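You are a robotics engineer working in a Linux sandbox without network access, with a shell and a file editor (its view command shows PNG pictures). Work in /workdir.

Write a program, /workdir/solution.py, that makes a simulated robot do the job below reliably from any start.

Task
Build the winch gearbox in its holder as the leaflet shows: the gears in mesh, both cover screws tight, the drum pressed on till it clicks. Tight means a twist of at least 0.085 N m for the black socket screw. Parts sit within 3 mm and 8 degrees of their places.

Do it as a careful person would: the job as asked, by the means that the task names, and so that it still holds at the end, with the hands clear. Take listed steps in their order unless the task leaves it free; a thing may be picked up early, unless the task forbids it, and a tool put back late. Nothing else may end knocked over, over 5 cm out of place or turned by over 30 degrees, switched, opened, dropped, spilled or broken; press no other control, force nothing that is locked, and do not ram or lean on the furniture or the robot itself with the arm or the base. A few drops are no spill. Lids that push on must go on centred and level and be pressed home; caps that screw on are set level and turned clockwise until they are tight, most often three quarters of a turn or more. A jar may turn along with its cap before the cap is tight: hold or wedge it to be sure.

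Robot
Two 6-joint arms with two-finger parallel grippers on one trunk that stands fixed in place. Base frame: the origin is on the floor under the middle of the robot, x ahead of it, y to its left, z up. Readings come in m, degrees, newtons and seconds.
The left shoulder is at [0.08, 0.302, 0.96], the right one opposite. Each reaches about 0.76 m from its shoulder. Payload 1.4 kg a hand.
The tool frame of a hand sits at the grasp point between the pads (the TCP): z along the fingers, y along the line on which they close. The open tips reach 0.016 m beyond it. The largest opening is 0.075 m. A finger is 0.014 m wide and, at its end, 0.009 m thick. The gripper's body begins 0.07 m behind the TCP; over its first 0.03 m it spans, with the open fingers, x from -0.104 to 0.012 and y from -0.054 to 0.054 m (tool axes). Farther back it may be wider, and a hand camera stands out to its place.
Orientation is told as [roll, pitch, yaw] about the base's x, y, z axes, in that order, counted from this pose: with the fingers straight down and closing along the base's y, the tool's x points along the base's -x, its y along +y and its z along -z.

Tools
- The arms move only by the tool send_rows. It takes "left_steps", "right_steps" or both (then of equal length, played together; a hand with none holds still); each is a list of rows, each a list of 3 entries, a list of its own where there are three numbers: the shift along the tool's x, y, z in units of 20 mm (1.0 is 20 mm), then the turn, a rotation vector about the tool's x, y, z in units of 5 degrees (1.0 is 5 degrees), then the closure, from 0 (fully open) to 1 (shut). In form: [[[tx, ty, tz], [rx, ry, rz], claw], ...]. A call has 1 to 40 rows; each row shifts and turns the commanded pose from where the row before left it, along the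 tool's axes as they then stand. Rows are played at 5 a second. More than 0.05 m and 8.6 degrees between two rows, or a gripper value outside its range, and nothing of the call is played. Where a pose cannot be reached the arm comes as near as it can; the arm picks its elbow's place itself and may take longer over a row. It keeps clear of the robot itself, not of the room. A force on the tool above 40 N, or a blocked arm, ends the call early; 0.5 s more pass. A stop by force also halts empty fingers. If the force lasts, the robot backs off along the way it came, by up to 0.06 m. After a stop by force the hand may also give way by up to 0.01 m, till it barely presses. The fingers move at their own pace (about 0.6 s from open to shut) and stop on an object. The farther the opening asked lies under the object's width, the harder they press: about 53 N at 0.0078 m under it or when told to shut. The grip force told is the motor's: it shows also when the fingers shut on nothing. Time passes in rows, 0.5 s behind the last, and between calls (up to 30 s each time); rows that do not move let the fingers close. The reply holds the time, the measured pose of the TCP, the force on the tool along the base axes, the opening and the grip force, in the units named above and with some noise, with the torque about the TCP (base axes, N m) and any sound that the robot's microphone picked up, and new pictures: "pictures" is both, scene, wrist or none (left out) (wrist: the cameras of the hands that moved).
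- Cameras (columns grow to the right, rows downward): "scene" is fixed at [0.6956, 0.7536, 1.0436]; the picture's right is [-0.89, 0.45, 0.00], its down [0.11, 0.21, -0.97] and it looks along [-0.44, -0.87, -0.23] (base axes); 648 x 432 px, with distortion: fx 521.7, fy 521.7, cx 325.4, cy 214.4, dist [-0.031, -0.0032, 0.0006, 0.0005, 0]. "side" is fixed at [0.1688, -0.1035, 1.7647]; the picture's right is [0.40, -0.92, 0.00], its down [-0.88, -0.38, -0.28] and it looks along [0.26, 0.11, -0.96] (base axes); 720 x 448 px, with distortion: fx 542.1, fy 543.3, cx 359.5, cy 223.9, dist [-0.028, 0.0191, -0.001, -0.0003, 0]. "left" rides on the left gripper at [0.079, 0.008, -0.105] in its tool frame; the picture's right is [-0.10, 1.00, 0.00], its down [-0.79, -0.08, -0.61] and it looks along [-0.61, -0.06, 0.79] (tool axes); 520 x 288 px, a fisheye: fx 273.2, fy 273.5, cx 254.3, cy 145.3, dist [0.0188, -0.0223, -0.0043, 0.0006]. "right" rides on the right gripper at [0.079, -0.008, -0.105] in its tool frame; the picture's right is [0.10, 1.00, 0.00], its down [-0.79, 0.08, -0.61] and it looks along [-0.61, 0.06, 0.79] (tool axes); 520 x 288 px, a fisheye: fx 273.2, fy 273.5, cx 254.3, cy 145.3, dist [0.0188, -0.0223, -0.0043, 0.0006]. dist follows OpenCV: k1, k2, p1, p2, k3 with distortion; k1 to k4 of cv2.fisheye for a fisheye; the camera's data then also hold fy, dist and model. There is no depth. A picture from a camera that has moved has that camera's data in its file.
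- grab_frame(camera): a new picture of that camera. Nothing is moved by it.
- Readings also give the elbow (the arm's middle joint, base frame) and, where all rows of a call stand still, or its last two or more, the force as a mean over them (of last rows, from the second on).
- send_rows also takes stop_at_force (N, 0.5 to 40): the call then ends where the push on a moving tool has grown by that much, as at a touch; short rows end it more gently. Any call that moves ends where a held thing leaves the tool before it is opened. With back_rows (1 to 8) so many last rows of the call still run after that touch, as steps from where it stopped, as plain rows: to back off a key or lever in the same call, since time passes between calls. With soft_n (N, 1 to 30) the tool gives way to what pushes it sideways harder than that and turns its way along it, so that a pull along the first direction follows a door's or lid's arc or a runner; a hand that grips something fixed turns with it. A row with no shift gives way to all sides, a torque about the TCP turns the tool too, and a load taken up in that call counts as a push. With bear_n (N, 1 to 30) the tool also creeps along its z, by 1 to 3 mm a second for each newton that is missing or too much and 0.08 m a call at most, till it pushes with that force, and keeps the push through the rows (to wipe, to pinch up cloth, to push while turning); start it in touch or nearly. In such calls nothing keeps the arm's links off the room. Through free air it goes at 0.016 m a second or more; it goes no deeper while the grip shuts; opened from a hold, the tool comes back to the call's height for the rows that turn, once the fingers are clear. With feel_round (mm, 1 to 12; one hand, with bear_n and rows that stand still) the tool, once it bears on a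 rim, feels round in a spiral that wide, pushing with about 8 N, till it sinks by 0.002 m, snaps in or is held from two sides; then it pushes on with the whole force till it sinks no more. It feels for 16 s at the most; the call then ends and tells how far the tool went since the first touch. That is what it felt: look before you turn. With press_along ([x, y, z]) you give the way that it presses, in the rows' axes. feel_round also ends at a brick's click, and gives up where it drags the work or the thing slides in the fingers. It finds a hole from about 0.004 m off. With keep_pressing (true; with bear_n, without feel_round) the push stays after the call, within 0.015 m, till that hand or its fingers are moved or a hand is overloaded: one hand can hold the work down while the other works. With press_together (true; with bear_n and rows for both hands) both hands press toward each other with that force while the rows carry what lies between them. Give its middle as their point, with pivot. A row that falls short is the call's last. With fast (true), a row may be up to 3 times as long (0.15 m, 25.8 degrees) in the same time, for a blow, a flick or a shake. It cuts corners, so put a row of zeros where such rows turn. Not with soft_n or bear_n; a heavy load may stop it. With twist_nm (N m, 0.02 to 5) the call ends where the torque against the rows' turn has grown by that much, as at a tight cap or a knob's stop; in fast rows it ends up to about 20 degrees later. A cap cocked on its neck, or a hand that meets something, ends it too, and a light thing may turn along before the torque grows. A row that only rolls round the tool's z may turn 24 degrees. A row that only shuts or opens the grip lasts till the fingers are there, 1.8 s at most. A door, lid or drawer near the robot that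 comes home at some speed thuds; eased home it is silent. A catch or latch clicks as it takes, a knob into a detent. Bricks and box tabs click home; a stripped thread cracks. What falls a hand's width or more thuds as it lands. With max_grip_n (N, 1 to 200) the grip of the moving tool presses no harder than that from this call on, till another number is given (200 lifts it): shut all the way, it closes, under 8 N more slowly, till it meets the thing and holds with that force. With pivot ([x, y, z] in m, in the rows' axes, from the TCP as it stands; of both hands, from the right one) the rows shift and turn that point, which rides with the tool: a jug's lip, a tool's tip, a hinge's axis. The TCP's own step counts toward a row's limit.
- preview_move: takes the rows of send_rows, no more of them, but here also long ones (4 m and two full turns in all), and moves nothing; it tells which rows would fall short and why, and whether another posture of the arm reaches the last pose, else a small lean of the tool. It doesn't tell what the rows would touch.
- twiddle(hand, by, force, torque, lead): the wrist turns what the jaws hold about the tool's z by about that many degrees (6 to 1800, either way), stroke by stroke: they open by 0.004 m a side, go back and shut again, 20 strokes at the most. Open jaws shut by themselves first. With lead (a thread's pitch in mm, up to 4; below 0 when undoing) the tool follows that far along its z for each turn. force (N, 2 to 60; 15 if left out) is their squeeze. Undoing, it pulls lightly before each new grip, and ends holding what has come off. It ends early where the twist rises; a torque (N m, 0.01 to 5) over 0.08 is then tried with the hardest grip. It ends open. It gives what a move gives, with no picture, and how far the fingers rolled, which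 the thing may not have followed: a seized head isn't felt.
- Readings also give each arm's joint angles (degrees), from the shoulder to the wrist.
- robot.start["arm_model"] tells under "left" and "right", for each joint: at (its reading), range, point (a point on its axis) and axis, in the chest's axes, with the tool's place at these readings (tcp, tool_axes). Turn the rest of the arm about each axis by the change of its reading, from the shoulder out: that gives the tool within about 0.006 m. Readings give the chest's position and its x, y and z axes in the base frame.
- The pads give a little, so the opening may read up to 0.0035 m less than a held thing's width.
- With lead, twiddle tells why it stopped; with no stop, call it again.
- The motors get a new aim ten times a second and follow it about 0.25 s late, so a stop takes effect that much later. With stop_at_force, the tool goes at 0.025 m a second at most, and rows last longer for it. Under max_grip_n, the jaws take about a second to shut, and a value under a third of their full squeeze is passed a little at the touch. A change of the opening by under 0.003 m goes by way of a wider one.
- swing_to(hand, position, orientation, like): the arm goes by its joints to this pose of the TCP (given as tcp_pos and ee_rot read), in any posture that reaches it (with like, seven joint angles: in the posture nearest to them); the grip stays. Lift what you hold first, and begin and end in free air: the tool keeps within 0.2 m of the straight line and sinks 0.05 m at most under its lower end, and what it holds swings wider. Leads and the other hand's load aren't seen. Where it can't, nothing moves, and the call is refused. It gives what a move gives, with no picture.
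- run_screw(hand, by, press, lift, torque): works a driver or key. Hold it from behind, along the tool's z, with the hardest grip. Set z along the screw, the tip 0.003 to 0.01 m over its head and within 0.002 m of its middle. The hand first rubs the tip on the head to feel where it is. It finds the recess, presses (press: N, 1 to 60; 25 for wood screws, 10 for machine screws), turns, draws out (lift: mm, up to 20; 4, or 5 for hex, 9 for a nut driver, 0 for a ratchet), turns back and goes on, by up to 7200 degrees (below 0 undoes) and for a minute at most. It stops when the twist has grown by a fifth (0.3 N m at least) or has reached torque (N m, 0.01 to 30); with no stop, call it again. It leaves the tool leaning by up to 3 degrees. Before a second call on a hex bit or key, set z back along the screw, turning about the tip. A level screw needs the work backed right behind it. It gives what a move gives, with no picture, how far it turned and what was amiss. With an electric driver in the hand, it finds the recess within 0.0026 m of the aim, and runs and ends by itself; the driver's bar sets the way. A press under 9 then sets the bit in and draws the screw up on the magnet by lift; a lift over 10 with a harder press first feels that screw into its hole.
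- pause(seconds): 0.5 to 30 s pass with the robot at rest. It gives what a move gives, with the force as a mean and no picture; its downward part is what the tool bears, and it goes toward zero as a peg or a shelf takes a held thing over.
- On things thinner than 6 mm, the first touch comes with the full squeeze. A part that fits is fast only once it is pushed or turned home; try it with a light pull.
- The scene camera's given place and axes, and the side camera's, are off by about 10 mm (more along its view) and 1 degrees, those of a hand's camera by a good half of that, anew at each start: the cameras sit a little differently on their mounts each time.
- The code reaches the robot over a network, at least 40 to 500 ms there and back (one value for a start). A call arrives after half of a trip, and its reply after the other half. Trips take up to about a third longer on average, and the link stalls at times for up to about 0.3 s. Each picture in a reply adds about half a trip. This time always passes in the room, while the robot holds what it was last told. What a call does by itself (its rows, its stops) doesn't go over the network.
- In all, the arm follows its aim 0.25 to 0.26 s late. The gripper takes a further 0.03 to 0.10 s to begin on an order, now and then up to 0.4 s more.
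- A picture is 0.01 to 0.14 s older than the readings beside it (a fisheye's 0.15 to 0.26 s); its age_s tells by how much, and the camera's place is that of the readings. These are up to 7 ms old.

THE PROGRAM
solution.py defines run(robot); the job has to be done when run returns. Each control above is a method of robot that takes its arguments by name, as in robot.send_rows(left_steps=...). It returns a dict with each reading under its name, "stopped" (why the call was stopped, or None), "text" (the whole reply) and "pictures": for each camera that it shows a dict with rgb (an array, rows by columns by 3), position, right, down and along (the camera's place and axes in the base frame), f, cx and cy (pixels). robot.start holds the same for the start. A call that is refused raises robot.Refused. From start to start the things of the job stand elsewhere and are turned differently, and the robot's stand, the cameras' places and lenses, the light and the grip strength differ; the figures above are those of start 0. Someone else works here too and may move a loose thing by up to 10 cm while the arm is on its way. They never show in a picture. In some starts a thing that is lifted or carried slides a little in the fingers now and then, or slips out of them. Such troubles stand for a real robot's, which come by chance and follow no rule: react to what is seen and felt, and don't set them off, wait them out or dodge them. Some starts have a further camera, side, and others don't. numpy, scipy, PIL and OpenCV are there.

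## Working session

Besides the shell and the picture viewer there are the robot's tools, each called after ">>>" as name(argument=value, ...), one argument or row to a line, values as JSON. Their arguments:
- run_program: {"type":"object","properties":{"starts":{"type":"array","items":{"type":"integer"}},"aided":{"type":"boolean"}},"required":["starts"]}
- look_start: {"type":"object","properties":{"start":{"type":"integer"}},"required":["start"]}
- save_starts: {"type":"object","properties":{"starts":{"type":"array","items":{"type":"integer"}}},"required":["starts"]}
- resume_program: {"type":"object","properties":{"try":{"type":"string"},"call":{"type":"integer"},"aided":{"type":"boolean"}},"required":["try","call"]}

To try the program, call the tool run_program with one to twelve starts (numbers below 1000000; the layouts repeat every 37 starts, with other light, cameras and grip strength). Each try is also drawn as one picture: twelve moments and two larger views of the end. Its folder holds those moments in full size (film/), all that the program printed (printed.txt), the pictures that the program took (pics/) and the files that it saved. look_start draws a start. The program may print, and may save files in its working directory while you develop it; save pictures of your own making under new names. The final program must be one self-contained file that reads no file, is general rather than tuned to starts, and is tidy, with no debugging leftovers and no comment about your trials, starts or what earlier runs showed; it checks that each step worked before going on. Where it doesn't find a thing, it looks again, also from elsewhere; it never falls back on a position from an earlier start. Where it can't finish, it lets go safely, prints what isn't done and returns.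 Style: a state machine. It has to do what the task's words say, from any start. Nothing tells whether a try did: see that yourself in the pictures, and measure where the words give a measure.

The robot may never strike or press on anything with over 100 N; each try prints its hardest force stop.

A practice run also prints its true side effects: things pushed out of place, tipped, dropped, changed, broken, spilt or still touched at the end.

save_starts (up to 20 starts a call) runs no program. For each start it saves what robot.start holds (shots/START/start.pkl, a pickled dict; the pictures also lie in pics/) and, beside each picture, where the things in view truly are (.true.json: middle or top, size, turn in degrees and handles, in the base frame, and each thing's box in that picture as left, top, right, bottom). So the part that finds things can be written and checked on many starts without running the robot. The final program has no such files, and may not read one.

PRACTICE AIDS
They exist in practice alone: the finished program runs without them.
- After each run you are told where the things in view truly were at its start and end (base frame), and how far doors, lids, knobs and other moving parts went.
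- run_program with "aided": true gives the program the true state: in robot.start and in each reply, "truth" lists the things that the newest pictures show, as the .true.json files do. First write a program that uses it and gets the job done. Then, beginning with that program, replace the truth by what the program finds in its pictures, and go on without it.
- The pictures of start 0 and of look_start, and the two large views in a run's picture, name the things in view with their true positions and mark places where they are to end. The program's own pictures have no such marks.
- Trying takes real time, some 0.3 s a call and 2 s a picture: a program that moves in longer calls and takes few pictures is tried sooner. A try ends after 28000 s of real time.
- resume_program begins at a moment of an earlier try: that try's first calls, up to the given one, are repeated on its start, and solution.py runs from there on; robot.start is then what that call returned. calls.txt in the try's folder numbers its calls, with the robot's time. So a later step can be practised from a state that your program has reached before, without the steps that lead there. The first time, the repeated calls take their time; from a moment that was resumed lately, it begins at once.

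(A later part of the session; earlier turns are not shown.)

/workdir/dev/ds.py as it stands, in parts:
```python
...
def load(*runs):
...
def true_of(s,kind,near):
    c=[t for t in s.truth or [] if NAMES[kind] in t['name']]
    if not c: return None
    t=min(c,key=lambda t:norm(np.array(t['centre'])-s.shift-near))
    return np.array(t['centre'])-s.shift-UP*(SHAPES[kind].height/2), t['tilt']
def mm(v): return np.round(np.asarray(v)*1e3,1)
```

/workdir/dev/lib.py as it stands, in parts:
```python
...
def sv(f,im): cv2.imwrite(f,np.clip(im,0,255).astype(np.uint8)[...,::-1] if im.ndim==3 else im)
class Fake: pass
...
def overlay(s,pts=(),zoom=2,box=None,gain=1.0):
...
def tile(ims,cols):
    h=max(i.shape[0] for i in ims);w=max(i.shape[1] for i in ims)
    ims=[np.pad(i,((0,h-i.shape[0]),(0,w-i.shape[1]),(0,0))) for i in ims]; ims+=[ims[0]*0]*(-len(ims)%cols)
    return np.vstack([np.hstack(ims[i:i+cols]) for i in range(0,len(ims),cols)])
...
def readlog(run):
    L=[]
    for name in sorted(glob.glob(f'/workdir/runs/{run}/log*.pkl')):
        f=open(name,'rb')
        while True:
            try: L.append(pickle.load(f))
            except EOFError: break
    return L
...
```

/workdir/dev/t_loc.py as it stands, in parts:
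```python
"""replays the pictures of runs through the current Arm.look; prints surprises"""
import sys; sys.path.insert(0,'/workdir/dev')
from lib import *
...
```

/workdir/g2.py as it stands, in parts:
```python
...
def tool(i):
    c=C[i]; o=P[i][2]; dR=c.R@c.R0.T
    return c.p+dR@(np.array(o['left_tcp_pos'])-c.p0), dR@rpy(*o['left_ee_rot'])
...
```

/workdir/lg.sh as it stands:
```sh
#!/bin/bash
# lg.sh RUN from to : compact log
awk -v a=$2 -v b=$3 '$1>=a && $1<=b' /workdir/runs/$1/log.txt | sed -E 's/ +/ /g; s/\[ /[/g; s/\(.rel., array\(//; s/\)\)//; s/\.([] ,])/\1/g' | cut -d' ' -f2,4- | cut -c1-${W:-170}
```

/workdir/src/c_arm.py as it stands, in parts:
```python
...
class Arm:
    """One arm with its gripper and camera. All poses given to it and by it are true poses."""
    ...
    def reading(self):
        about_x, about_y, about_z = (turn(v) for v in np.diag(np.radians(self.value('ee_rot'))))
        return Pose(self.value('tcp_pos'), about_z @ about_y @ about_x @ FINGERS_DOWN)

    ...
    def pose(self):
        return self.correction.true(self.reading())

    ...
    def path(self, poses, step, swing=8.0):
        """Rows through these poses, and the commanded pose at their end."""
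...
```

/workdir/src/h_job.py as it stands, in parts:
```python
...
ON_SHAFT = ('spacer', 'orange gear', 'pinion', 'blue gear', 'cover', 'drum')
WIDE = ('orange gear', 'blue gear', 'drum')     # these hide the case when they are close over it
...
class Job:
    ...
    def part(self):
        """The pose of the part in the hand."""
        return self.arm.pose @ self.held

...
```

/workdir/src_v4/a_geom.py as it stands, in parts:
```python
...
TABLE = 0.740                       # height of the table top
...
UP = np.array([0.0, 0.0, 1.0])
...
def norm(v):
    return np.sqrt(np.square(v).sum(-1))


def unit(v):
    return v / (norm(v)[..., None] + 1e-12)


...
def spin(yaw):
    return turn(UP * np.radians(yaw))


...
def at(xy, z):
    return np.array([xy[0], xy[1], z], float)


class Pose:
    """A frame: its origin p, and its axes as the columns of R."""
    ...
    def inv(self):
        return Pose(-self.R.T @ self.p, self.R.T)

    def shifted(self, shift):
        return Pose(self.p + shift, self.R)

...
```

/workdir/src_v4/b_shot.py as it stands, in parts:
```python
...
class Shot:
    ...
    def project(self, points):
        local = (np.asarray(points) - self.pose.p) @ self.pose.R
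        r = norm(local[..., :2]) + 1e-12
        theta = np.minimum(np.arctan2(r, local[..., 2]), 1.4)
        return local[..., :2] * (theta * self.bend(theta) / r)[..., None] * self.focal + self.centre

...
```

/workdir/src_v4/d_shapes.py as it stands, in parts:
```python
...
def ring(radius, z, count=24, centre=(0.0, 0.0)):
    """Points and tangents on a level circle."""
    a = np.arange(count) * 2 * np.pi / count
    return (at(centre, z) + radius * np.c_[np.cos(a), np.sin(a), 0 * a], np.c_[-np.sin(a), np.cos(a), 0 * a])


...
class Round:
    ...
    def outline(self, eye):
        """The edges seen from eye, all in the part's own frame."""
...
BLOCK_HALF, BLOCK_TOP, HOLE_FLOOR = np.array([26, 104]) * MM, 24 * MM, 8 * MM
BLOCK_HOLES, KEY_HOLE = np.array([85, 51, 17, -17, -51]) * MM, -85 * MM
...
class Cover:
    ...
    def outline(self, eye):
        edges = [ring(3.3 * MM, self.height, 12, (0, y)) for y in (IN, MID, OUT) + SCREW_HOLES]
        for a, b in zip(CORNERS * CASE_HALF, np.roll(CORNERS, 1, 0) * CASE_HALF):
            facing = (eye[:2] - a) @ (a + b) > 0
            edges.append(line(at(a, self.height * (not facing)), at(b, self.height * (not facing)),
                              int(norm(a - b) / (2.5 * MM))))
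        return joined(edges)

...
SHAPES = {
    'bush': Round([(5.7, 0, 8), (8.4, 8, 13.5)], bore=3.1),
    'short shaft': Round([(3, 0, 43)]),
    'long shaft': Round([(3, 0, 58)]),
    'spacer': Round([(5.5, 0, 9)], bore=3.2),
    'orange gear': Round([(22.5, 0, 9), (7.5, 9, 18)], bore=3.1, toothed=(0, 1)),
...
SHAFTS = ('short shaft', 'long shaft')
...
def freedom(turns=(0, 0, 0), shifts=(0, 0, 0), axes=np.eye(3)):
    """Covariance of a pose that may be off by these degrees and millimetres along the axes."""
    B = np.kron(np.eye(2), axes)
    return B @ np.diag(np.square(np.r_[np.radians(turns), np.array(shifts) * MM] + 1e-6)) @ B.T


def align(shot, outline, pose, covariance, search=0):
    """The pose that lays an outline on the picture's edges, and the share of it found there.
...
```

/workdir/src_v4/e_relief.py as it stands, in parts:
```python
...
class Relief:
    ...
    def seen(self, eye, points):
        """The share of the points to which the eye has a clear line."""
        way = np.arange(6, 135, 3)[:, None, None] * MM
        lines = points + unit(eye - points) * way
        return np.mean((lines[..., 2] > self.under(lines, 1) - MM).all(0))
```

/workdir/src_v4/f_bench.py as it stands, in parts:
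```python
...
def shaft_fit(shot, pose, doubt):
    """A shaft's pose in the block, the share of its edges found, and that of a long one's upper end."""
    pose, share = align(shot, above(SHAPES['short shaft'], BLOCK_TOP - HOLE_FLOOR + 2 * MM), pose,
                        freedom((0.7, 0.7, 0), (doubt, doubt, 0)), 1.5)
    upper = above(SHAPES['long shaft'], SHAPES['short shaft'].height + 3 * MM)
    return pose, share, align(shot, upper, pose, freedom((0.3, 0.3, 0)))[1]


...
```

View /workdir/v/a.png

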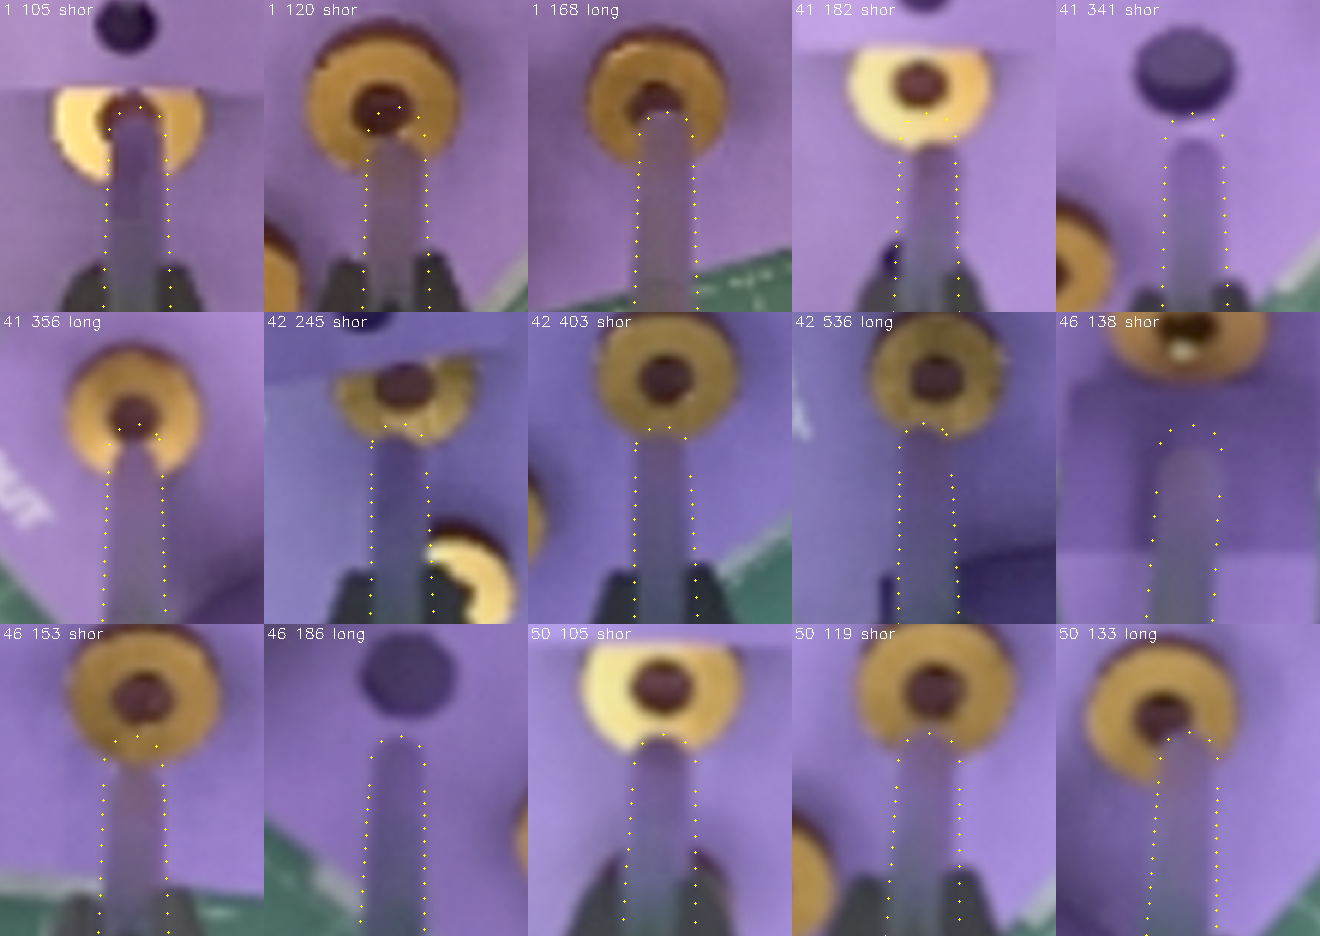

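```bash
cd /workdir; cat > /tmp/t5.py <<'E'
import sys; sys.path.insert(0,'/workdir/dev')
from ds import *
ims=[]
want={'032_start1':[174,188,225,279,354],'033_start41':[34],'033_start42':[],'033_start46':[34,192,388,437],'033_start50':[34,145,220,254,324,465]}
for run,ns in want.items():
    if not ns: continue
    S=load(run)
    for n in ns:
        s=[s for s in S if s.who[0]=='carry' and s.n>n][0]
        p=s.tool@s.held; pts=p@SHAPES[s.kind].outline(p.inv()@s.pose.p)[0][::2]; c=s.project(pts.mean(0))
        P=[(pts,(255,255,0))]
        if s.kind in ON_SHAFT: P.append((s.case@ring(.003,s.step.entry,10,(0,s.step.place))[0],(0,255,255)))
        h=62 if s.kind in WIDE else 34
        im=overlay(s,P,165/h,(c[0]-h,c[1]-h*1.25,c[0]+h,c[1]+h*.75)); cv2.putText(im,f'{run[9:]} {s.n} {s.kind[:6]}',(2,14),0,.5,(255,255,255)); ims.append(im)
sv('v/a.png',tile(ims,4))
E
python3 /tmp/t5.py; W=150 ./lg.sh 032_start1 111 160 | grep -v "hop move" | head -40
```

```text
111 see_case [380.4 0.2 740 ] d [-0 -0 -0.1 -0 0.2 -0 ] share 0.56 
111 inspect [380.4 37.7 748.1] d [-0.1 0.8 0 0.2 -0.3 0.6] share 0.57 ([0.381, 0.038, 0.769], 0, 113.0)
111 likeness 0.04
111 == choose short shaft
111 plan short shaft [540.1 156.3 748 ] left (72, 0, 0) 20.00 goal [380.3 8.2 747.5] -48 step 9.89
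111 == approach short shaft
113 travel move 41 [541.2 156.6 817.1] F [4 -1 1] w 20.20 
114 == grip short shaft
115 descend move 5 [540.3 154.3 803.1] F [-1 -1 1] w 20.20 
117 descend move 3 [539.8 155.2 794.4] F [2 -0 1] w 20.20 
118 close_on set_opening 2 [539.2 155.2 793.7] F [-0 -0 1] w 4.30 
118 == carry short shaft
119 travel move 35 [1.1, -0.1, 29.6] F [0 -0 2] w 4.30 
120 see_case [380.5 -0.1 740 ] d [-0 -0 -0.1 0.1 -0.3 0 ] share 0.69 
120 foot_shift [3.7 -0.5 0 ] foot [384.1 6 767.2] rim [380.4 7.9 761.5] ([0.382, 0.008, 0.792], 1, 150.0) ([0.38, 0.008, 0.755], 0, -139.0)
121 carry move 3 [0.1, 0.9, 22.1] F [3 -3 0] w 4.30 
121 == thread short shaft
123 thread sink touch 17 [0.9, 0.4, 19.3] F [2 -1 2] w 4.30 STOP 
124 thread sink touch 13 [1.2, 1.5, 19.3] F [-1 1 1] w 4.30 STOP 
126 thread sink touch 18 [-1 , 0.7, 19.5] F [0 0 2] w 4.30 STOP 
127 thread sink touch 13 [-2 , 0.4, 19.4] F [-4 4 1] w 4.30 STOP 
129 see_case [380.4 -0 740 ] d [-0 0 -0.1 -0.1 0.1 0 ] share 0.69 
129 foot_shift [0.8 -0.5 0 ] foot [382.5 3.9 769.6] rim [380.4 8 761.5] ([0.381, 0.007, 0.794], 0, 149.0) ([0.38, 0.008, 0.755], 0, -139.0)
131 thread sink touch 21 [-0.5, -0.1, 18.8] F [-2 1 1] w 4.30 STOP 
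132 thread sink touch 12 [-0.3, -0.5, 18.7] F [-1 1 3] w 4.30 STOP 
134 thread sink touch 16 [-0.3, -0.3, 19 ] F [0 -1 2] w 4.30 STOP 
135 thread sink touch 13 [-0.2, 0.1, 18.7] F [-1 0 2] w 4.30 STOP 
137 thread sink touch 17 [0.8, -1 , 19 ] F [-0 1 0] w 4.70 STOP 
138 thread sink touch 12 [0.7, -0.8, 18.8] F [1 0 2] w 4.70 STOP 
140 thread sink touch 17 [-1.3, 1.2, 19 ] F [2 -2 2] w 4.70 STOP 
141 thread sink touch 13 [-1.7, 1.6, 19 ] F [-3 3 1] w 4.70 STOP 
143 thread sink touch 17 [-1.3, 0.4, 18.9] F [-1 1 -0] w 4.70 STOP 
144 thread sink touch 12 [-0.1, 1.1, 18.6] F [-1 2 1] w 4.70 STOP 
146 thread sink touch 18 [0.6, -0.1, 19.2] F [-1 1 0] w 4.70 STOP 
147 thread sink touch 13 [1.2, -0.4, 19 ] F [-0 -0 2] w 4.70 STOP 
149 thread sink touch 16 [-0.9, 1.3, 19 ] F [-0 -0 2] w 4.70 STOP 
150 thread sink touch 12 [-0.5, 1.9, 18.8] F [-2 1 2] w 4.70 STOP 
152 see_case [380.2 0.2 740 ] d [0 -0 0 -0.1 0.2 -0 ] share 0.69 
152 foot_shift [-0.8 0.5 0 ] foot [382.6 9.1 769.5] rim [380.2 8.2 761.5] ([0.381, 0.011, 0.794], 0, 148.0) ([0.38, 0.009, 0.755], 0, -139.0)
154 thread sink touch 21 [0.7, 0 , 18.8] F [-1 2 0] w 4.70 STOP 
```

View /workdir/v/a.png

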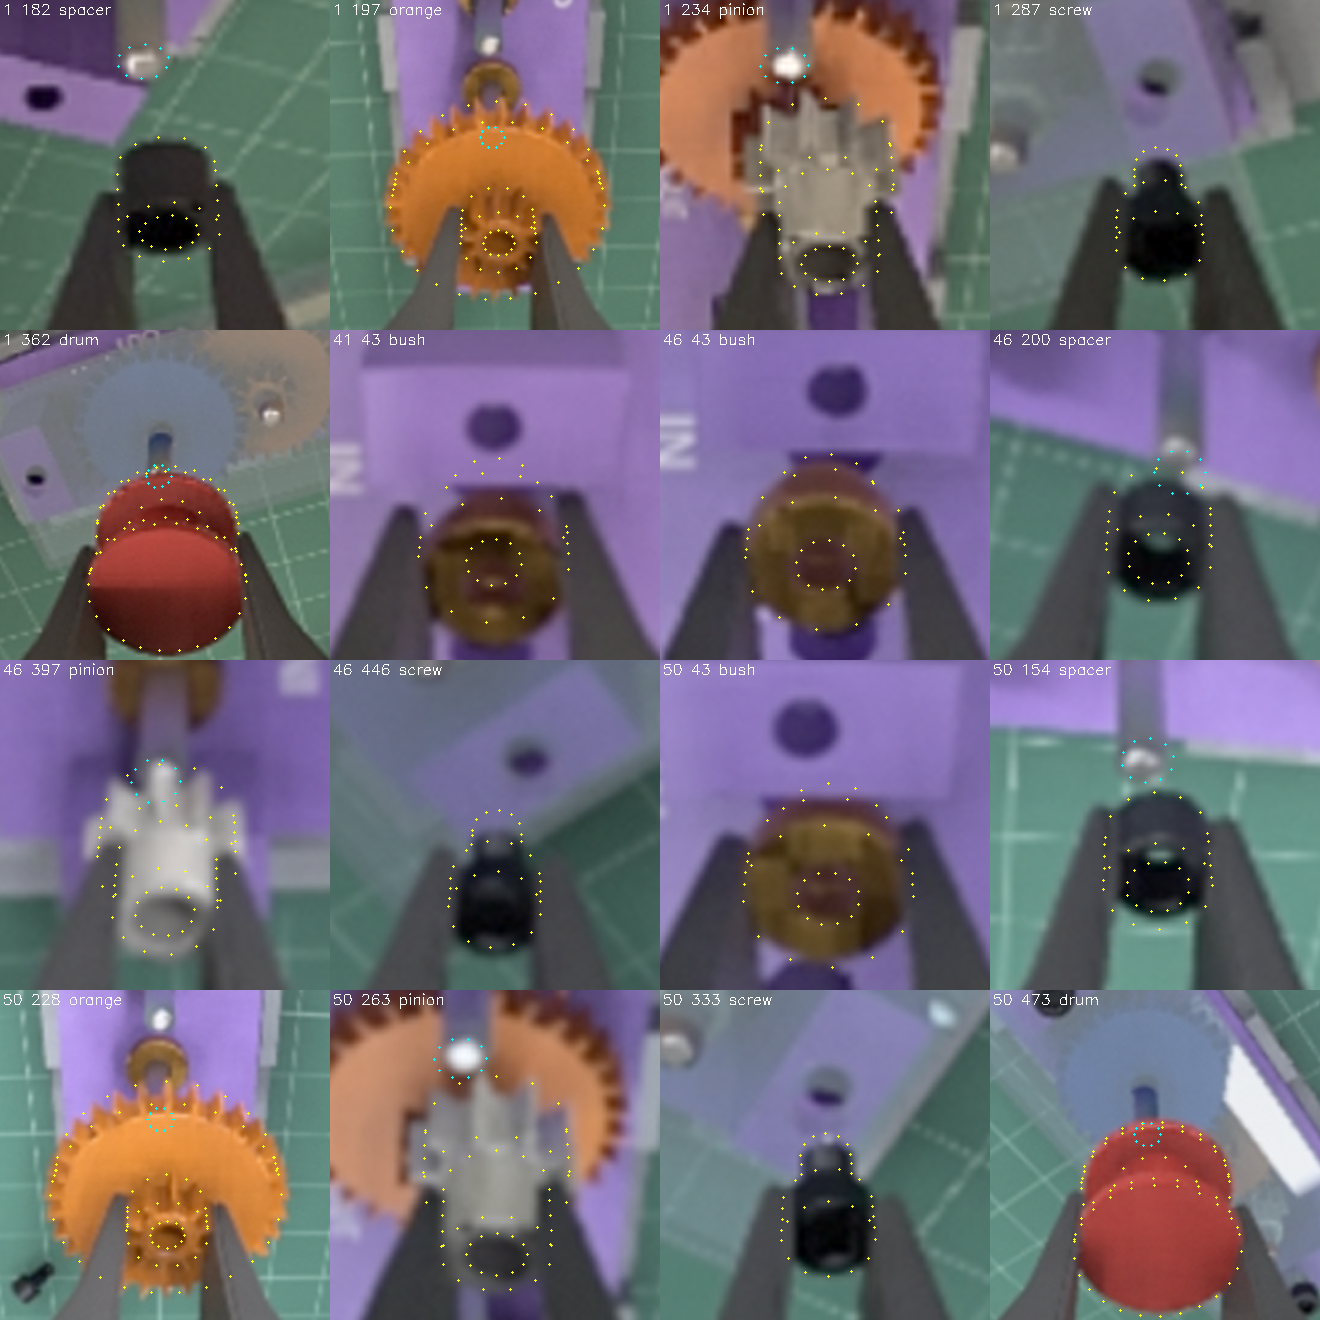

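```bash
cd /workdir; ls v/ds_*; cat > /tmp/t6.py <<'E'
import sys; sys.path.insert(0,'/workdir/dev')
from ds import *
for run in sys.argv[1:]:
    S=load(run); print(run,mm(S[0].shift)); seen=set()
    for i,s in enumerate(S):
        if s.who[0]=='carry' and s.held is not None and s.kind!='cover':
            g=[q for q in S[:i] if q.who[0]=='grip'][-1]
            if g.n in seen: continue
            seen.add(g.n)
            p=s.tool@s.held; mid=p@at((0,0),SHAPES[s.kind].height/2); t=true_of(s,s.kind,mid)
            if t is None: continue
            e=(t[0]+UP*SHAPES[s.kind].height/2-mid)@spin(s.tool.yaw)
            print('  ',s.n,s.hand[0],s.kind,'pick yaw',round(g.tool.yaw),'tilt',round(g.tool.tilt),'yaw',round(s.tool.yaw),'err',mm(e),'lean',t[1])
E
python3 /tmp/t6.py 032_start1 033_start41 033_start46 033_start50 031_start2 2>&1 | cut -c1-110
```

```text
v/ds_027_start2.pkl
v/ds_028_start2.pkl
v/ds_028_start29.pkl
v/ds_030_start2.pkl
v/ds_030_start29.pkl
v/ds_031_start2.pkl
v/ds_032_start1.pkl
v/ds_033_start41.pkl
v/ds_033_start42.pkl
v/ds_033_start46.pkl
v/ds_033_start50.pkl
032_start1 [-0.1 -0.3  0. ]
   43 l bush pick yaw -24 tilt 0 yaw -84 err [-0.8 -0.3  0.7] lean 1
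   62 r bush pick yaw 36 tilt 0 yaw 59 err [0.4 0.  1.1] lean 1
   80 r bush pick yaw -96 tilt 0 yaw 84 err [ 1.7 -0.   1. ] lean 1
   105 l short shaft pick yaw 72 tilt 0 yaw -83 err [ 0.2 -0.4  0.7] lean 1
   120 l short shaft pick yaw 72 tilt 0 yaw -48 err [ 0.7 -0.3  3.3] lean 1
   168 l long shaft pick yaw 84 tilt 0 yaw -11 err [-1.8 -0.3  0.8] lean 1
   182 l spacer pick yaw -48 tilt 20 yaw -61 err [-0.2 -0.4 -0.1] lean 1
   197 r orange gear pick yaw 24 tilt 0 yaw 84 err [-0.4  0.   0.7] lean 1
   234 l pinion pick yaw -24 tilt 15 yaw -83 err [-0.6 -0.2  0.2] lean 1
   254 r blue gear pick yaw 12 tilt 0 yaw 72 err [0.3 0.3 0.1] lean 0
   287 r screw pick yaw 48 tilt 0 yaw -24 err [-0.1  0.7  1. ] lean 0
   362 l drum pick yaw -108 tilt -1 yaw -13 err [ 0.7 -0.2  0.5] lean 1
033_start41 [9.6 0.3 0. ]
   43 l bush pick yaw 12 tilt 0 yaw -84 err [ 3.3 -0.3  1.2] lean 1
   82 l bush pick yaw -12 tilt 25 yaw -12 err [2.3 0.  0.7] lean 1
   182 l short shaft pick yaw 48 tilt 0 yaw -83 err [ 3.3 -0.2 -0.5] lean 1
   341 l short shaft pick yaw 48 tilt 4 yaw -47 err [ 1.9 -0.2 -0.1] lean 1
   356 l long shaft pick yaw -120 tilt 0 yaw -121 err [ 1.9 -0.3 -0.3] lean 0
033_start46 [10.1  0.2  0. ]
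   43 l bush pick yaw -108 tilt 0 yaw -84 err [ 0.1 -0.2 -0.5] lean 0
   121 l bush pick yaw -96 tilt 0 yaw -73 err [-0.3 -0.2  0.5] lean 0
   138 r short shaft pick yaw 60 tilt 25 yaw 83 err [1.4 0.1 0.1] lean 1
   153 l short shaft pick yaw 12 tilt 0 yaw 12 err [ 2.  -0.9  0.9] lean 1
   186 r long shaft pick yaw -72 tilt 0 yaw 35 err [-1.2 -0.2 -1.8] lean 0
   200 r spacer pick yaw 36 tilt 0 yaw 12 err [-0.3 -0.7  0.4] lean 0
   347 r orange gear pick yaw 12 tilt 0 yaw 84 err [ 0.4 -0.   2. ] lean 0
   397 r pinion pick yaw -27 tilt 0 yaw 83 err [ 0.  -0.3  1.1] lean 1
   412 r blue gear pick yaw 73 tilt 0 yaw 73 err [0.3 0.3 0.5] lean 0
   446 r screw pick yaw 60 tilt 0 yaw 48 err [ 0.2 -0.2  0.6] lean 0
   511 r screw pick yaw 72 tilt 0 yaw 24 err [-0.  -0.7  0.9] lean 0
   559 r screw pick yaw 12 tilt 0 yaw 24 err [-0.6 -0.1 -0.5] lean 0
   607 r screw pick yaw 12 tilt 0 yaw 24 err [-1.  -0.6  0.1] lean 1
   655 r screw pick yaw 12 tilt 0 yaw 24 err [-1.4  0.   0.3] lean 1
   703 r screw pick yaw 12 tilt 0 yaw 24 err [-0.8 -0.   0.5] lean 0
   751 r screw pick yaw 12 tilt 0 yaw 24 err [-0.8 -0.5  0.5] lean 0
   799 r screw pick yaw 12 tilt 0 yaw 24 err [-0.1 -0.8  0.5] lean 0
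   847 r screw pick yaw 12 tilt 0 yaw 24 err [ 0.5 -0.9  0.8] lean 0
033_start50 [ 9.5 -0.1  0. ]
   43 l bush pick yaw -12 tilt 0 yaw -83 err [-0.2 -0.1 -0.3] lean 1
   68 r bush pick yaw -36 tilt 0 yaw 60 err [ 0.2 -0.6  0.2] lean 1
   89 l bush pick yaw -72 tilt 0 yaw -61 err [-1.3 -0.   1. ] lean 1
   105 l short shaft pick yaw -12 tilt 0 yaw -84 err [-1.8  0.1  0.7] lean 0
   119 l short shaft pick yaw 36 tilt 0 yaw -47 err [-1.8 -0.2 -0.6] lean 1
   133 l long shaft pick yaw 36 tilt 0 yaw -48 err [-0.8  0.2  0.1] lean 1
   154 r spacer pick yaw -24 tilt 0 yaw -1 err [-1.3 -0.  -0.2] lean 0
   202 r spacer pick yaw 45 tilt 0 yaw -12 err [ 1.  -0.1  1. ] lean 1
   228 r orange gear pick yaw 24 tilt 0 yaw 84 err [ 0.8 -0.4  1.1] lean 0
   263 l pinion pick yaw -24 tilt 15 yaw -83 err [-0.5  0.2  1. ] lean 1
   293 l blue gear pick yaw 3 tilt 0 yaw -60 err [-0.1 -0.1 -0.2] lean 0
   333 r screw pick yaw 24 tilt 0 yaw 24 err [-0.  -0.1  0.6] lean 0
   411 r screw pick yaw 118 tilt 47 yaw -36 err [0.6 0.3 0.3] lean 1
   473 r drum pick yaw -24 tilt 0 yaw 48 err [-0.2 -0.3 -0.3] lean 1
031_start2 [ 9.8 10.2  0. ]
   43 l bush pick yaw -48 tilt 0 yaw -84 err [1.  0.1 0.8] lean 2
   60 r bush pick yaw 12 tilt -8 yaw 60 err [ 0.3 -0.1 -0.7] lean 0
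   75 l bush pick yaw -96 tilt 0 yaw -60 err [-0.5  0.1 -0.1] lean 3
   89 l short shaft pick yaw 12 tilt 0 yaw -84 err [ 2.2 -1.  -0.3] lean 1
   103 l short shaft pick yaw 36 tilt 0 yaw -24 err [ 1.4 -0.4  0.2] lean 1
   149 l long shaft pick yaw -96 tilt 0 yaw -1 err [ 2.4 -0.3  2. ] lean 0
   189 l spacer pick yaw -24 tilt 0 yaw -25 err [ 0.7 -0.7  0.3] lean 1
   214 r orange gear pick yaw 48 tilt 0 yaw -36 err [ 1.4 -0.7  0.6] lean 0
   228 r pinion pick yaw 12 tilt 0 yaw 84 err [ 0.1 -0.8  0.4] lean 1
   247 r blue gear pick yaw 60 tilt 0 yaw 71 err [ 0.8 -0.8  0.7] lean 0
   279 l screw pick yaw -36 tilt 0 yaw -48 err [ 0.3 -0.3  0.8] lean 0
   325 r screw pick yaw 60 tilt 0 yaw 37 err [-0.   0.1 -0.5] lean 1
   442 r drum pick yaw -48 tilt 0 yaw 47 err [-0.4 -0.6  1.5] lean 0
```

```bash
cd /workdir; W=150 ./lg.sh 033_start41 34 44 | grep -v likeness;  W=150 ./lg.sh 033_start41 173 182 | grep -v likeness; cat > /tmp/t7.py <<'E'
import sys; sys.path.insert(0,'/workdir/dev')
from ds import *
K=np.array([57.3]*3+[1e3]*3)
R={(r['run'],r['n']):r for r in pickle.load(open('/tmp/loc.pkl','rb'))}
for run in ['033_start41','033_start50']:
    S=load(run); LOG=readlog(run); r=Fake(); r.start=LOG[0][2]
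    for i,s in enumerate(S):
        if s.who[0]=='grip' and s.n<360:
            t=true_of(s,s.kind,s.thing.p); e=R[run,s.n]; a=Arm(r,s.hand); P=[]
            for k in range(s.n-1,s.n+3):
                if LOG[k][0]=='send_rows': a.reply=LOG[k][2]; P.append(a.reading())
            H=spin(s.tool.yaw)
            print(run[9:],s.n,s.hand[0],s.kind,round(s.tool.yaw),'thing err',mm((t[0]-s.thing.p)@H),'look err',mm(e['err'][3:]@H),(e['err'][:3]@H*57.3).round(1),'steps',[mm((b.p-a_.p)@H) for a_,b in zip(P,P[1:])])
E
python3 /tmp/t7.py | sed 's/array//g' | cut -c1-190
```

```text
34 case [420.3 0.1 740 ] -0.04 block [518.9 89.8 740 ] cover [603 -111 750] long shaft [518 107 748] short shaft [513 175 748] short shaft [516 141 74
34 == choose bush
34 plan bush [488.6 225 740 ] left (12, 0, 0) 31.00 goal [420.3 38.1 748 ] -84 step 8.04 tilt 0
34 == approach bush
35 travel move 15 [240.5 -430.5 949.2] F [-0 0 -2] w 74.90 
36 travel move 17 [492 223.4 792.9] F [-0 0 1] w 30.80 
37 see_thing [489.7 226.2 740 ] d [0 0 0 0.1 0.1 -0 ] share 0.62 ([0.5, 0.226, 0.747], 0, 59.0)
37 == grip bush
38 descend move 6 [488.9 225.1 771.8] F [-5 -0 2] w 30.80 
39 see_thing [489.5 226.3 740 ] d [0 0 0 -0.6 0 0 ] share 0.51 ([0.5, 0.226, 0.747], 0, 59.0)
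40 descend move 3 [489.8 224.4 765.5] F [0 0 1] w 30.80 
41 close_on set_opening 2 [488.6 224.6 764 ] F [0 -0 1] w 15.50 
41 == carry bush
42 travel move 30 [-0.3, 1.1, 29.8] F [1 -0 1] w 15.50 
43 see_case [420 0.2 740 ] d [-0 0 -0.2 -0.2 0.1 0 ] share 0.67 
44 carry move 6 [1.1, 1.3, 19.7] F [0 -1 1] w 15.50 
44 == thread bush
173 recover set_opening 2 [319.2 -250 880 ] F [-2 -0 -0] w 50.00 
173 == choose short shaft
173 plan short shaft [511.2 173.1 748 ] left (48, 0, 0) 20.00 goal [420.7 37.6 747.5] -84 step 8.59 tilt 0
173 == approach short shaft
174 travel move 15 [243.3 -431.4 948.5] F [1 -1 -1] w 50.00 
175 travel move 21 [514.9 173 817.1] F [-5 1 0] w 19.70 
176 == grip short shaft
177 descend move 5 [509.1 172.7 802.3] F [5 -1 0] w 19.70 
179 descend move 3 [512.6 171.8 798.9] F [0 0 2] w 19.70 
180 close_on set_opening 2 [512.8 172.8 798.6] F [-2 0 2] w 4.30 
180 == carry short shaft
181 travel move 38 [1.2, -1 , 36.5] F [0 -0 0] w 4.30 
182 see_case [420.7 -0.4 740 ] d [0 -0 0.1 0.1 -0.1 -0 ] share 0.66 
41 39 l bush 12 thing err [ 0.6 -0.6  0.3] look err [-0.4 -1.8  0.2] [-0.1  0.1 -0.1] steps [([ 1.2,  0.7, -6.2]), ([-1.1,  0.4, -1.5])]
41 78 l bush -12 thing err [-0.1 -0.3  0.2] look err [ 0.1 -0.1  0.2] [-0. -0. -0.] steps [([-0.3,  1. , -7.3]), ([0.8, 0.5, 0.3])]
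41 97 r bush 60 thing err [-0.1 -0.1  0.2] look err [-1.3 -1.9 -0.1] [-0.2  0.1 -0.2] steps [([-9.1,  2.1, -8.8]), ([ 1.5, -1.2,  1.3])]
41 115 r bush 60 thing err [-0.1 -0.7  0.2] look err [ 0.1  0.  -0.2] [-0.1 -0.   0.1] steps [([-7.9,  3. , -8. ]), ([ 0.5, -1.1, -0.4])]
41 134 l bush -78 thing err [ 1.  -0.4  0.2] look err [ 0.7 -0.1  0.3] [0.1 0.  0. ] steps [([-5.5,  1.4, -8. ]), ([1.2, 1. , 1.2])]
41 178 l short shaft 48 thing err [ 0.4 -0.9 -0.5] look err [-0.3  0.5 -0.8] [0.2 0.2 0. ] steps [([ 2.1, -3.6, -2.7]), ([ 0.9,  0.5, -0.3])]
41 337 l short shaft 48 thing err [ 0.7 -1.2 -0.5] look err [0.5 0.6 0.4] [0.1 0.1 0. ] steps [([-1.4, -0.2, -7.6]), ([ 0.4, -0.9,  0.1])]
41 352 l long shaft -120 thing err [ 2.9  0.1 -0. ] look err [ 0.8 -0.  -0.3] [-0.  -0.  -0.1] steps [([-1.2, -0.7, -7.4]), ([0.2, 1.1, 0.6])]
50 39 l bush -12 thing err [-0.1  0.5  0.2] look err [-0.3 -0.9 -0.1] [-0.   0.1 -0.2] steps [([ 0.2,  1.9, -8.4]), ([-0.1,  0.3,  0. ])]
50 64 r bush -36 thing err [0.4 1.1 0.2] look err [ 0.1 -0.1 -0.3] [-0.1  0.   0. ] steps [([-0.8,  2. , -3.6]), ([-0.7,  0.2, -0.2])]
50 85 l bush -72 thing err [-1.   0.4  0.3] look err [-0.4 -0.1  0.6] [-0.  -0.3 -0. ] steps [([  0.3,  -0.3, -10.6]), ([ 0.1, -0.3, -0.9])]
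50 101 l short shaft -12 thing err [-0.7  0.5 -0.5] look err [-0.1  0.8  0.1] [-0.  0.  0.] steps [([ 0.2, -3. , -7.6]), ([-0.5,  0.1, -0.1])]
50 115 l short shaft 36 thing err [-0.1 -0.5 -0.5] look err [1.1 0.8 0.5] [-0.1 -0.   0.2] steps [([-2. ,  0.5, -7.7]), ([ 0.4, -0.5,  0.4])]
50 129 l long shaft 36 thing err [-2.   0.1 -0. ] look err [ 0.1  0.3 -0.1] [-0.   0.1  0.1] steps [([-0.3,  0.8, -6. ]), ([-0. ,  1. , -0.6])]
50 150 r spacer -24 thing err [-0.4  0.1 -0.5] look err [-0.2  0.4  0. ] [-0.  -0.1  0.2] steps [([-1.4,  2.6, -6.9]), ([-0.7,  0.3, -0.4])]
50 198 r spacer 45 thing err [-0.  -0.2 -0.5] look err [ 0.1 -0.8  0.5] [-0.2  0.1  0.1] steps [([ 1.1,  1.1, -8.5]), ([-0.8,  0.2, -0.8])]
50 224 r orange gear 24 thing err [ 1.7  0.5 -0. ] look err [-0.   0.2  0.4] [-0.   0.1  0.1] steps [([ 1.2,  1.7, -7.6]), ([ 0.1, -0.3, -0.5])]
50 259 l pinion -24 thing err [ 0.4  0.5 -0. ] look err [-0.   1.1  0.1] [0.1 0.1 0.1] steps [([ 0.4, -2.6, -5.3]), ([-0.5, -0.2, -1.1])]
50 279 r blue gear 24 thing err [ 0.5  0.5 -0.5] look err [ 0.7 -1.4  0.6] [-0.  -0.1  0.1] steps [([ 1.1,  1. , -7.6]), ([ 0.3, -0.3, -1.5])]
50 289 l blue gear 3 thing err [ 1.2  0.4 -0.5] look err [-0.2  0.4  0.2] [-0.   0.1  0.1] steps [([ 0.2, -0. , -9.7]), ([-0.3, -0.1, -0.4])]
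50 308 r cover 73 thing err [ 0.3 -0.3  0. ] look err [ 0.2  0.7 -0.1] [-0.1 -0.   0.1] steps [([ 0.4,  1.2, -7.2]), ([-0.2,  0. , -0.5])]
50 329 r screw 24 thing err [0.8 0.4 0. ] look err [0.1 0.2 0. ] [-0.1  0.1 -0. ] steps [([-0.4, -1. , -6.3]), ([-0. , -0.5,  0. ])]
```

```bash
cd /workdir; cat > /tmp/t4.py <<'E'
import sys; sys.path.insert(0,'/workdir/dev')
from ds import *
ims=[]
for run in ['031_start2','032_start1','033_start41','033_start46','033_start50']:
    S=load(run); seen=set()
    for i,s in enumerate(S):
        if s.who[0]=='carry' and s.kind in SHAFTS and s.step not in seen:
            seen.add(s.step); p=s.tool@s.held; H=SHAPES[s.kind].height
            t=true_of(s,s.kind,p@at((0,0),H/2)); e=t[0]+UP*H/2-p@at((0,0),H/2); h=spin(s.tool.yaw)[:,0]; p=p.shifted(h*(e@h)+UP*e[2])
            c=s.project(p@at((0,0),H))
            pts=p@ring(.003,H,8)[0]
            im=overlay(s,[(pts,(255,255,0))],4,(c[0]-22,c[1]-72,c[0]+22,c[1]+22)); cv2.putText(im,f'{run[9:]} {s.n} {s.kind[:4]}',(2,14),0,.5,(255,255,255)); ims.append(im)
sv('v/a.png',tile(ims,8))
E
python3 /tmp/t4.py
```

```text
(no output)
```

View /workdir/v/a.png

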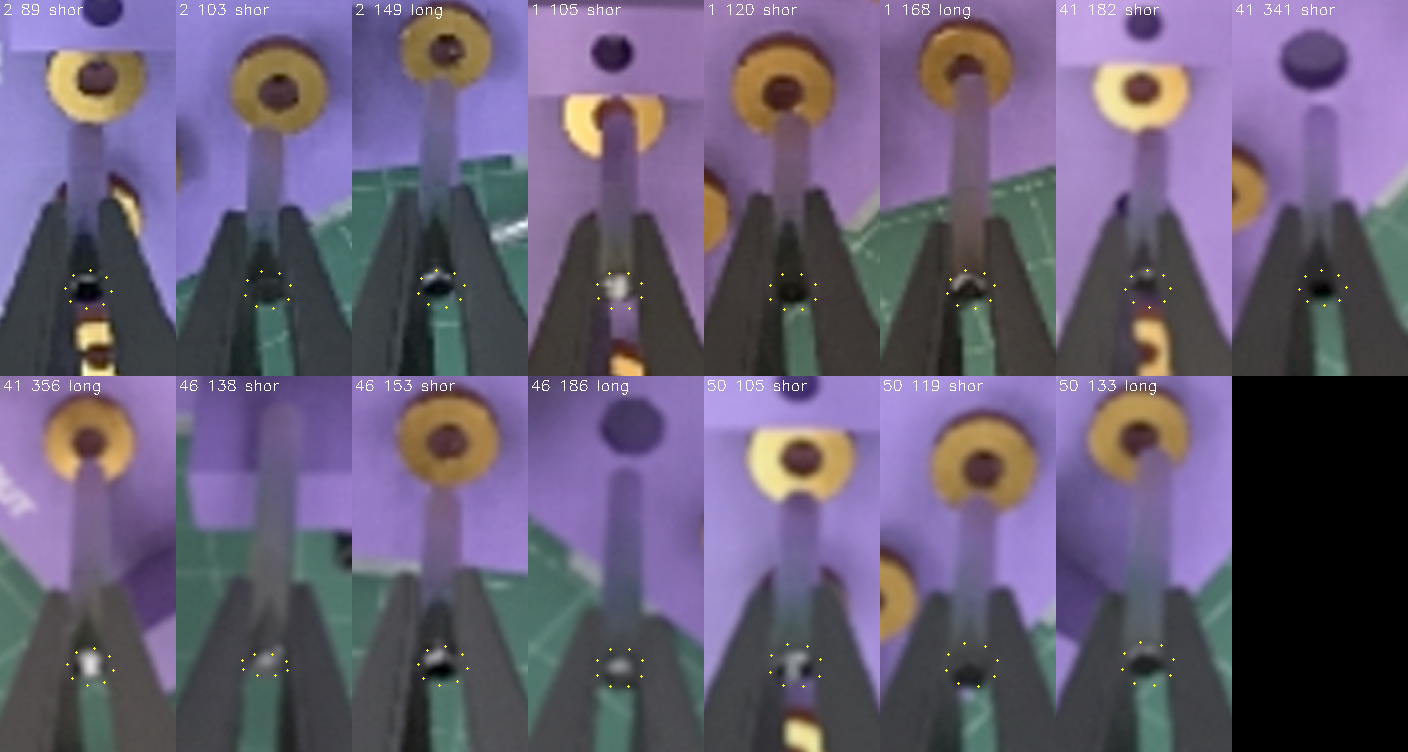

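```bash
cd /workdir; cat > dev/heldset.py <<'E'
from ds import *
def held_cases(runs=('030_start2','030_start29','031_start2','032_start1','033_start41','033_start42','033_start46','033_start50')):
    out=[]
    for run in runs:
        S=load(run); seen=set()
        for i,s in enumerate(S):
            if s.who[0]=='carry' and s.held is not None and s.kind!='cover' and s.step:
                g=[q for q in S[:i] if q.who[0]=='grip'][-1]
                if g.n in seen: continue
                seen.add(g.n); p=s.tool@s.held; H=SHAPES[s.kind].height; t=true_of(s,s.kind,p@at((0,0),H/2))
                if t is None or t[1]>5: continue
                e=(t[0]+UP*H/2-p@at((0,0),H/2))@spin(s.tool.yaw)
                if norm(e)<.008: s.part,s.err=p,e; out.append(s)
    return out
E
cat > /tmp/t8.py <<'E'
import sys; sys.path.insert(0,'/workdir/dev')
from heldset import *
C=held_cases(); res=collections.defaultdict(list)
for s in C:
    H=spin(s.tool.yaw); p=s.part.shifted(UP*s.err[2])
    q,share=align(s,SHAPES[s.kind].outline,p,freedom((.3,.7,0),(2.2,.3,.1),H),2)
    d=(q.p-p.p)@H; res[s.kind.split()[-1] if 'shaft' in s.kind else s.kind].append((s.err[0]*1e3,(s.err[0]-d[0])*1e3,share))
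for k,v in res.items():
    v=np.array(v); print(k,len(v),'before',v[:,0].std().round(2),'after',v[:,1].mean().round(2),v[:,1].std().round(2)); print('   ',v[:,1].round(1)); print('   ',v[:,2].round(2))
E
python3 /tmp/t8.py
```

```text
bush 22 before 1.31 after 0.16 0.6
    [ 0.7  0.1  0.1  0.2 -1.1  1.1 -0.9 -0.3 -0.5  0.7  0.9  1.   0.5  0.   0.3  0.7  0.7 -0.  -0.1  0.4 -0.7 -0.3]
    [0.65 0.56 0.53 0.57 0.31 0.61 0.62 0.47 0.48 0.51 0.48 0.49 0.61 0.62 0.55 0.53 0.51 0.4  0.58 0.44 0.45 0.42]
shaft 26 before 1.81 after 2.21 1.9
    [ 4.3  4.1  3.1  3.4  1.5  1.2  1.9  1.6  4.4  2.1  4.5  2.2  5.2  1.8  3.7  1.3  4.5  1.2  2.4 -1.3  1.3  3.8 -2.9  0.4 -0.7  2.5]
    [0.44 0.38 0.71 0.46 0.8  0.34 0.48 0.58 0.49 0.68 0.47 0.56 0.35 0.58 0.41 0.65 0.59 0.63 0.52 0.74 0.46 0.41 0.76 0.47 0.16 0.65]
spacer 7 before 1.8 after 0.94 2.52
    [-1.6  5.3 -1.  -1.1  4.1 -0.   1. ]
    [0.33 0.37 0.63 0.61 0.25 0.52 0.21]
orange gear 6 before 0.61 after 1.55 1.45
    [ 0.2  3.6  0.6  3.3 -0.1  1.7]
    [0.29 0.33 0.29 0.36 0.23 0.18]
pinion 6 before 0.31 after 2.28 1.91
    [-0.   2.7 -0.   4.5  4.7  1.8]
    [0.13 0.22 0.51 0.31 0.26 0.26]
blue gear 6 before 1.34 after 0.57 0.64
    [ 0.3  1.6  0.5 -0.1 -0.1  1.2]
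    [0.34 0.3  0.27 0.32 0.2  0.15]
screw 16 before 0.87 after -0.53 0.69
    [-0.2  0.4 -0.9  0.2 -0.2 -1.2 -0.8 -2.4 -0.4 -0.6 -1.  -1.  -0.4 -0.6 -0.1  0.6]
    [0.31 0.49 0.46 0.41 0.55 0.38 0.43 0.48 0.41 0.36 0.35 0.5  0.45 0.31 0.53 0.  ]
drum 3 before 0.46 after -0.18 0.34
    [-0.5 -0.3  0.3]
    [0.48 0.63 0.49]
```

```bash
cd /workdir; cat > /tmp/t9.py <<'E'
import sys; sys.path.insert(0,'/workdir/dev')
from ds import *
E=[]
for run in ('030_start2','030_start29','031_start2','032_start1','033_start41','033_start42','033_start46','033_start50'):
    S=load(run); D=pickle.load(open(f'/workdir/v/ds_{run}.pkl','rb'))
    for s in S:
        if s.who[0] in('approach','grip') and s.kind in SHAFTS and s.thing.R[2,2]>.9:
            b=[t for t in s.truth if 'block' in t['name'] or 'stand' in t['name']] 
            t=true_of(s,s.kind,s.thing.p)
            if t is None: continue
            sh=[np.array(q['centre'])-s.shift for q in D['truth0'] if 'steel' in q['name'] and 'shaft' in q['name']]
            key=[np.array(q['centre'])-s.shift for q in D['truth0'] if 'key' in q['name']][0]
            far=max(sh,key=lambda p:norm(p-key)); d=unit(at(far-key,0)); R=np.array([[d[1],d[0],0],[-d[0],d[1],0],[0,0,1]])
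            y=BLOCK_HOLES[np.argmin(abs(BLOCK_HOLES-KEY_HOLE-norm((s.thing.p-key)[:2])))]
            block=Pose(at(s.thing.p,TABLE)-R[:,1]*y,R)
            q,share=align(s,block_outline,block,freedom((0,0,1),(2,2,0)),2)
            H=spin(s.tool.yaw); e=(t[0]-q@at((0,y),HOLE_FLOOR))@H; old=(t[0]-shaft_fit(s,s.thing,1)[0].p)@H
            E.append(np.r_[e[:2],old[:2]]*1e3); print(run[9:],s.n,s.who[0][:4],s.kind[:4],round(y*1e3),round(share,2),mm(e[:2]),'old',mm(old[:2]),round(shaft_fit(s,Pose(q@at((0,y),HOLE_FLOOR)),.5)[1],2),end=' | ' if s.who[0]=='approach' else '\n')
print(np.mean(E,0),np.std(E,0))
E
python3 /tmp/t9.py
```

```text
Traceback (most recent call last):
  File "/tmp/t9.py", line 12, in <module>
    key=[np.array(q['centre'])-s.shift for q in D['truth0'] if 'key' in q['name']][0]
        ~~~~~~~~~~~~~~~~~~~~~~~~~~~~~~~~~~~~~~~~~~~~~~~~~~~~~~~~~~~~~~~~~~~~~~~~~~^^^
IndexError: list index out of range
```

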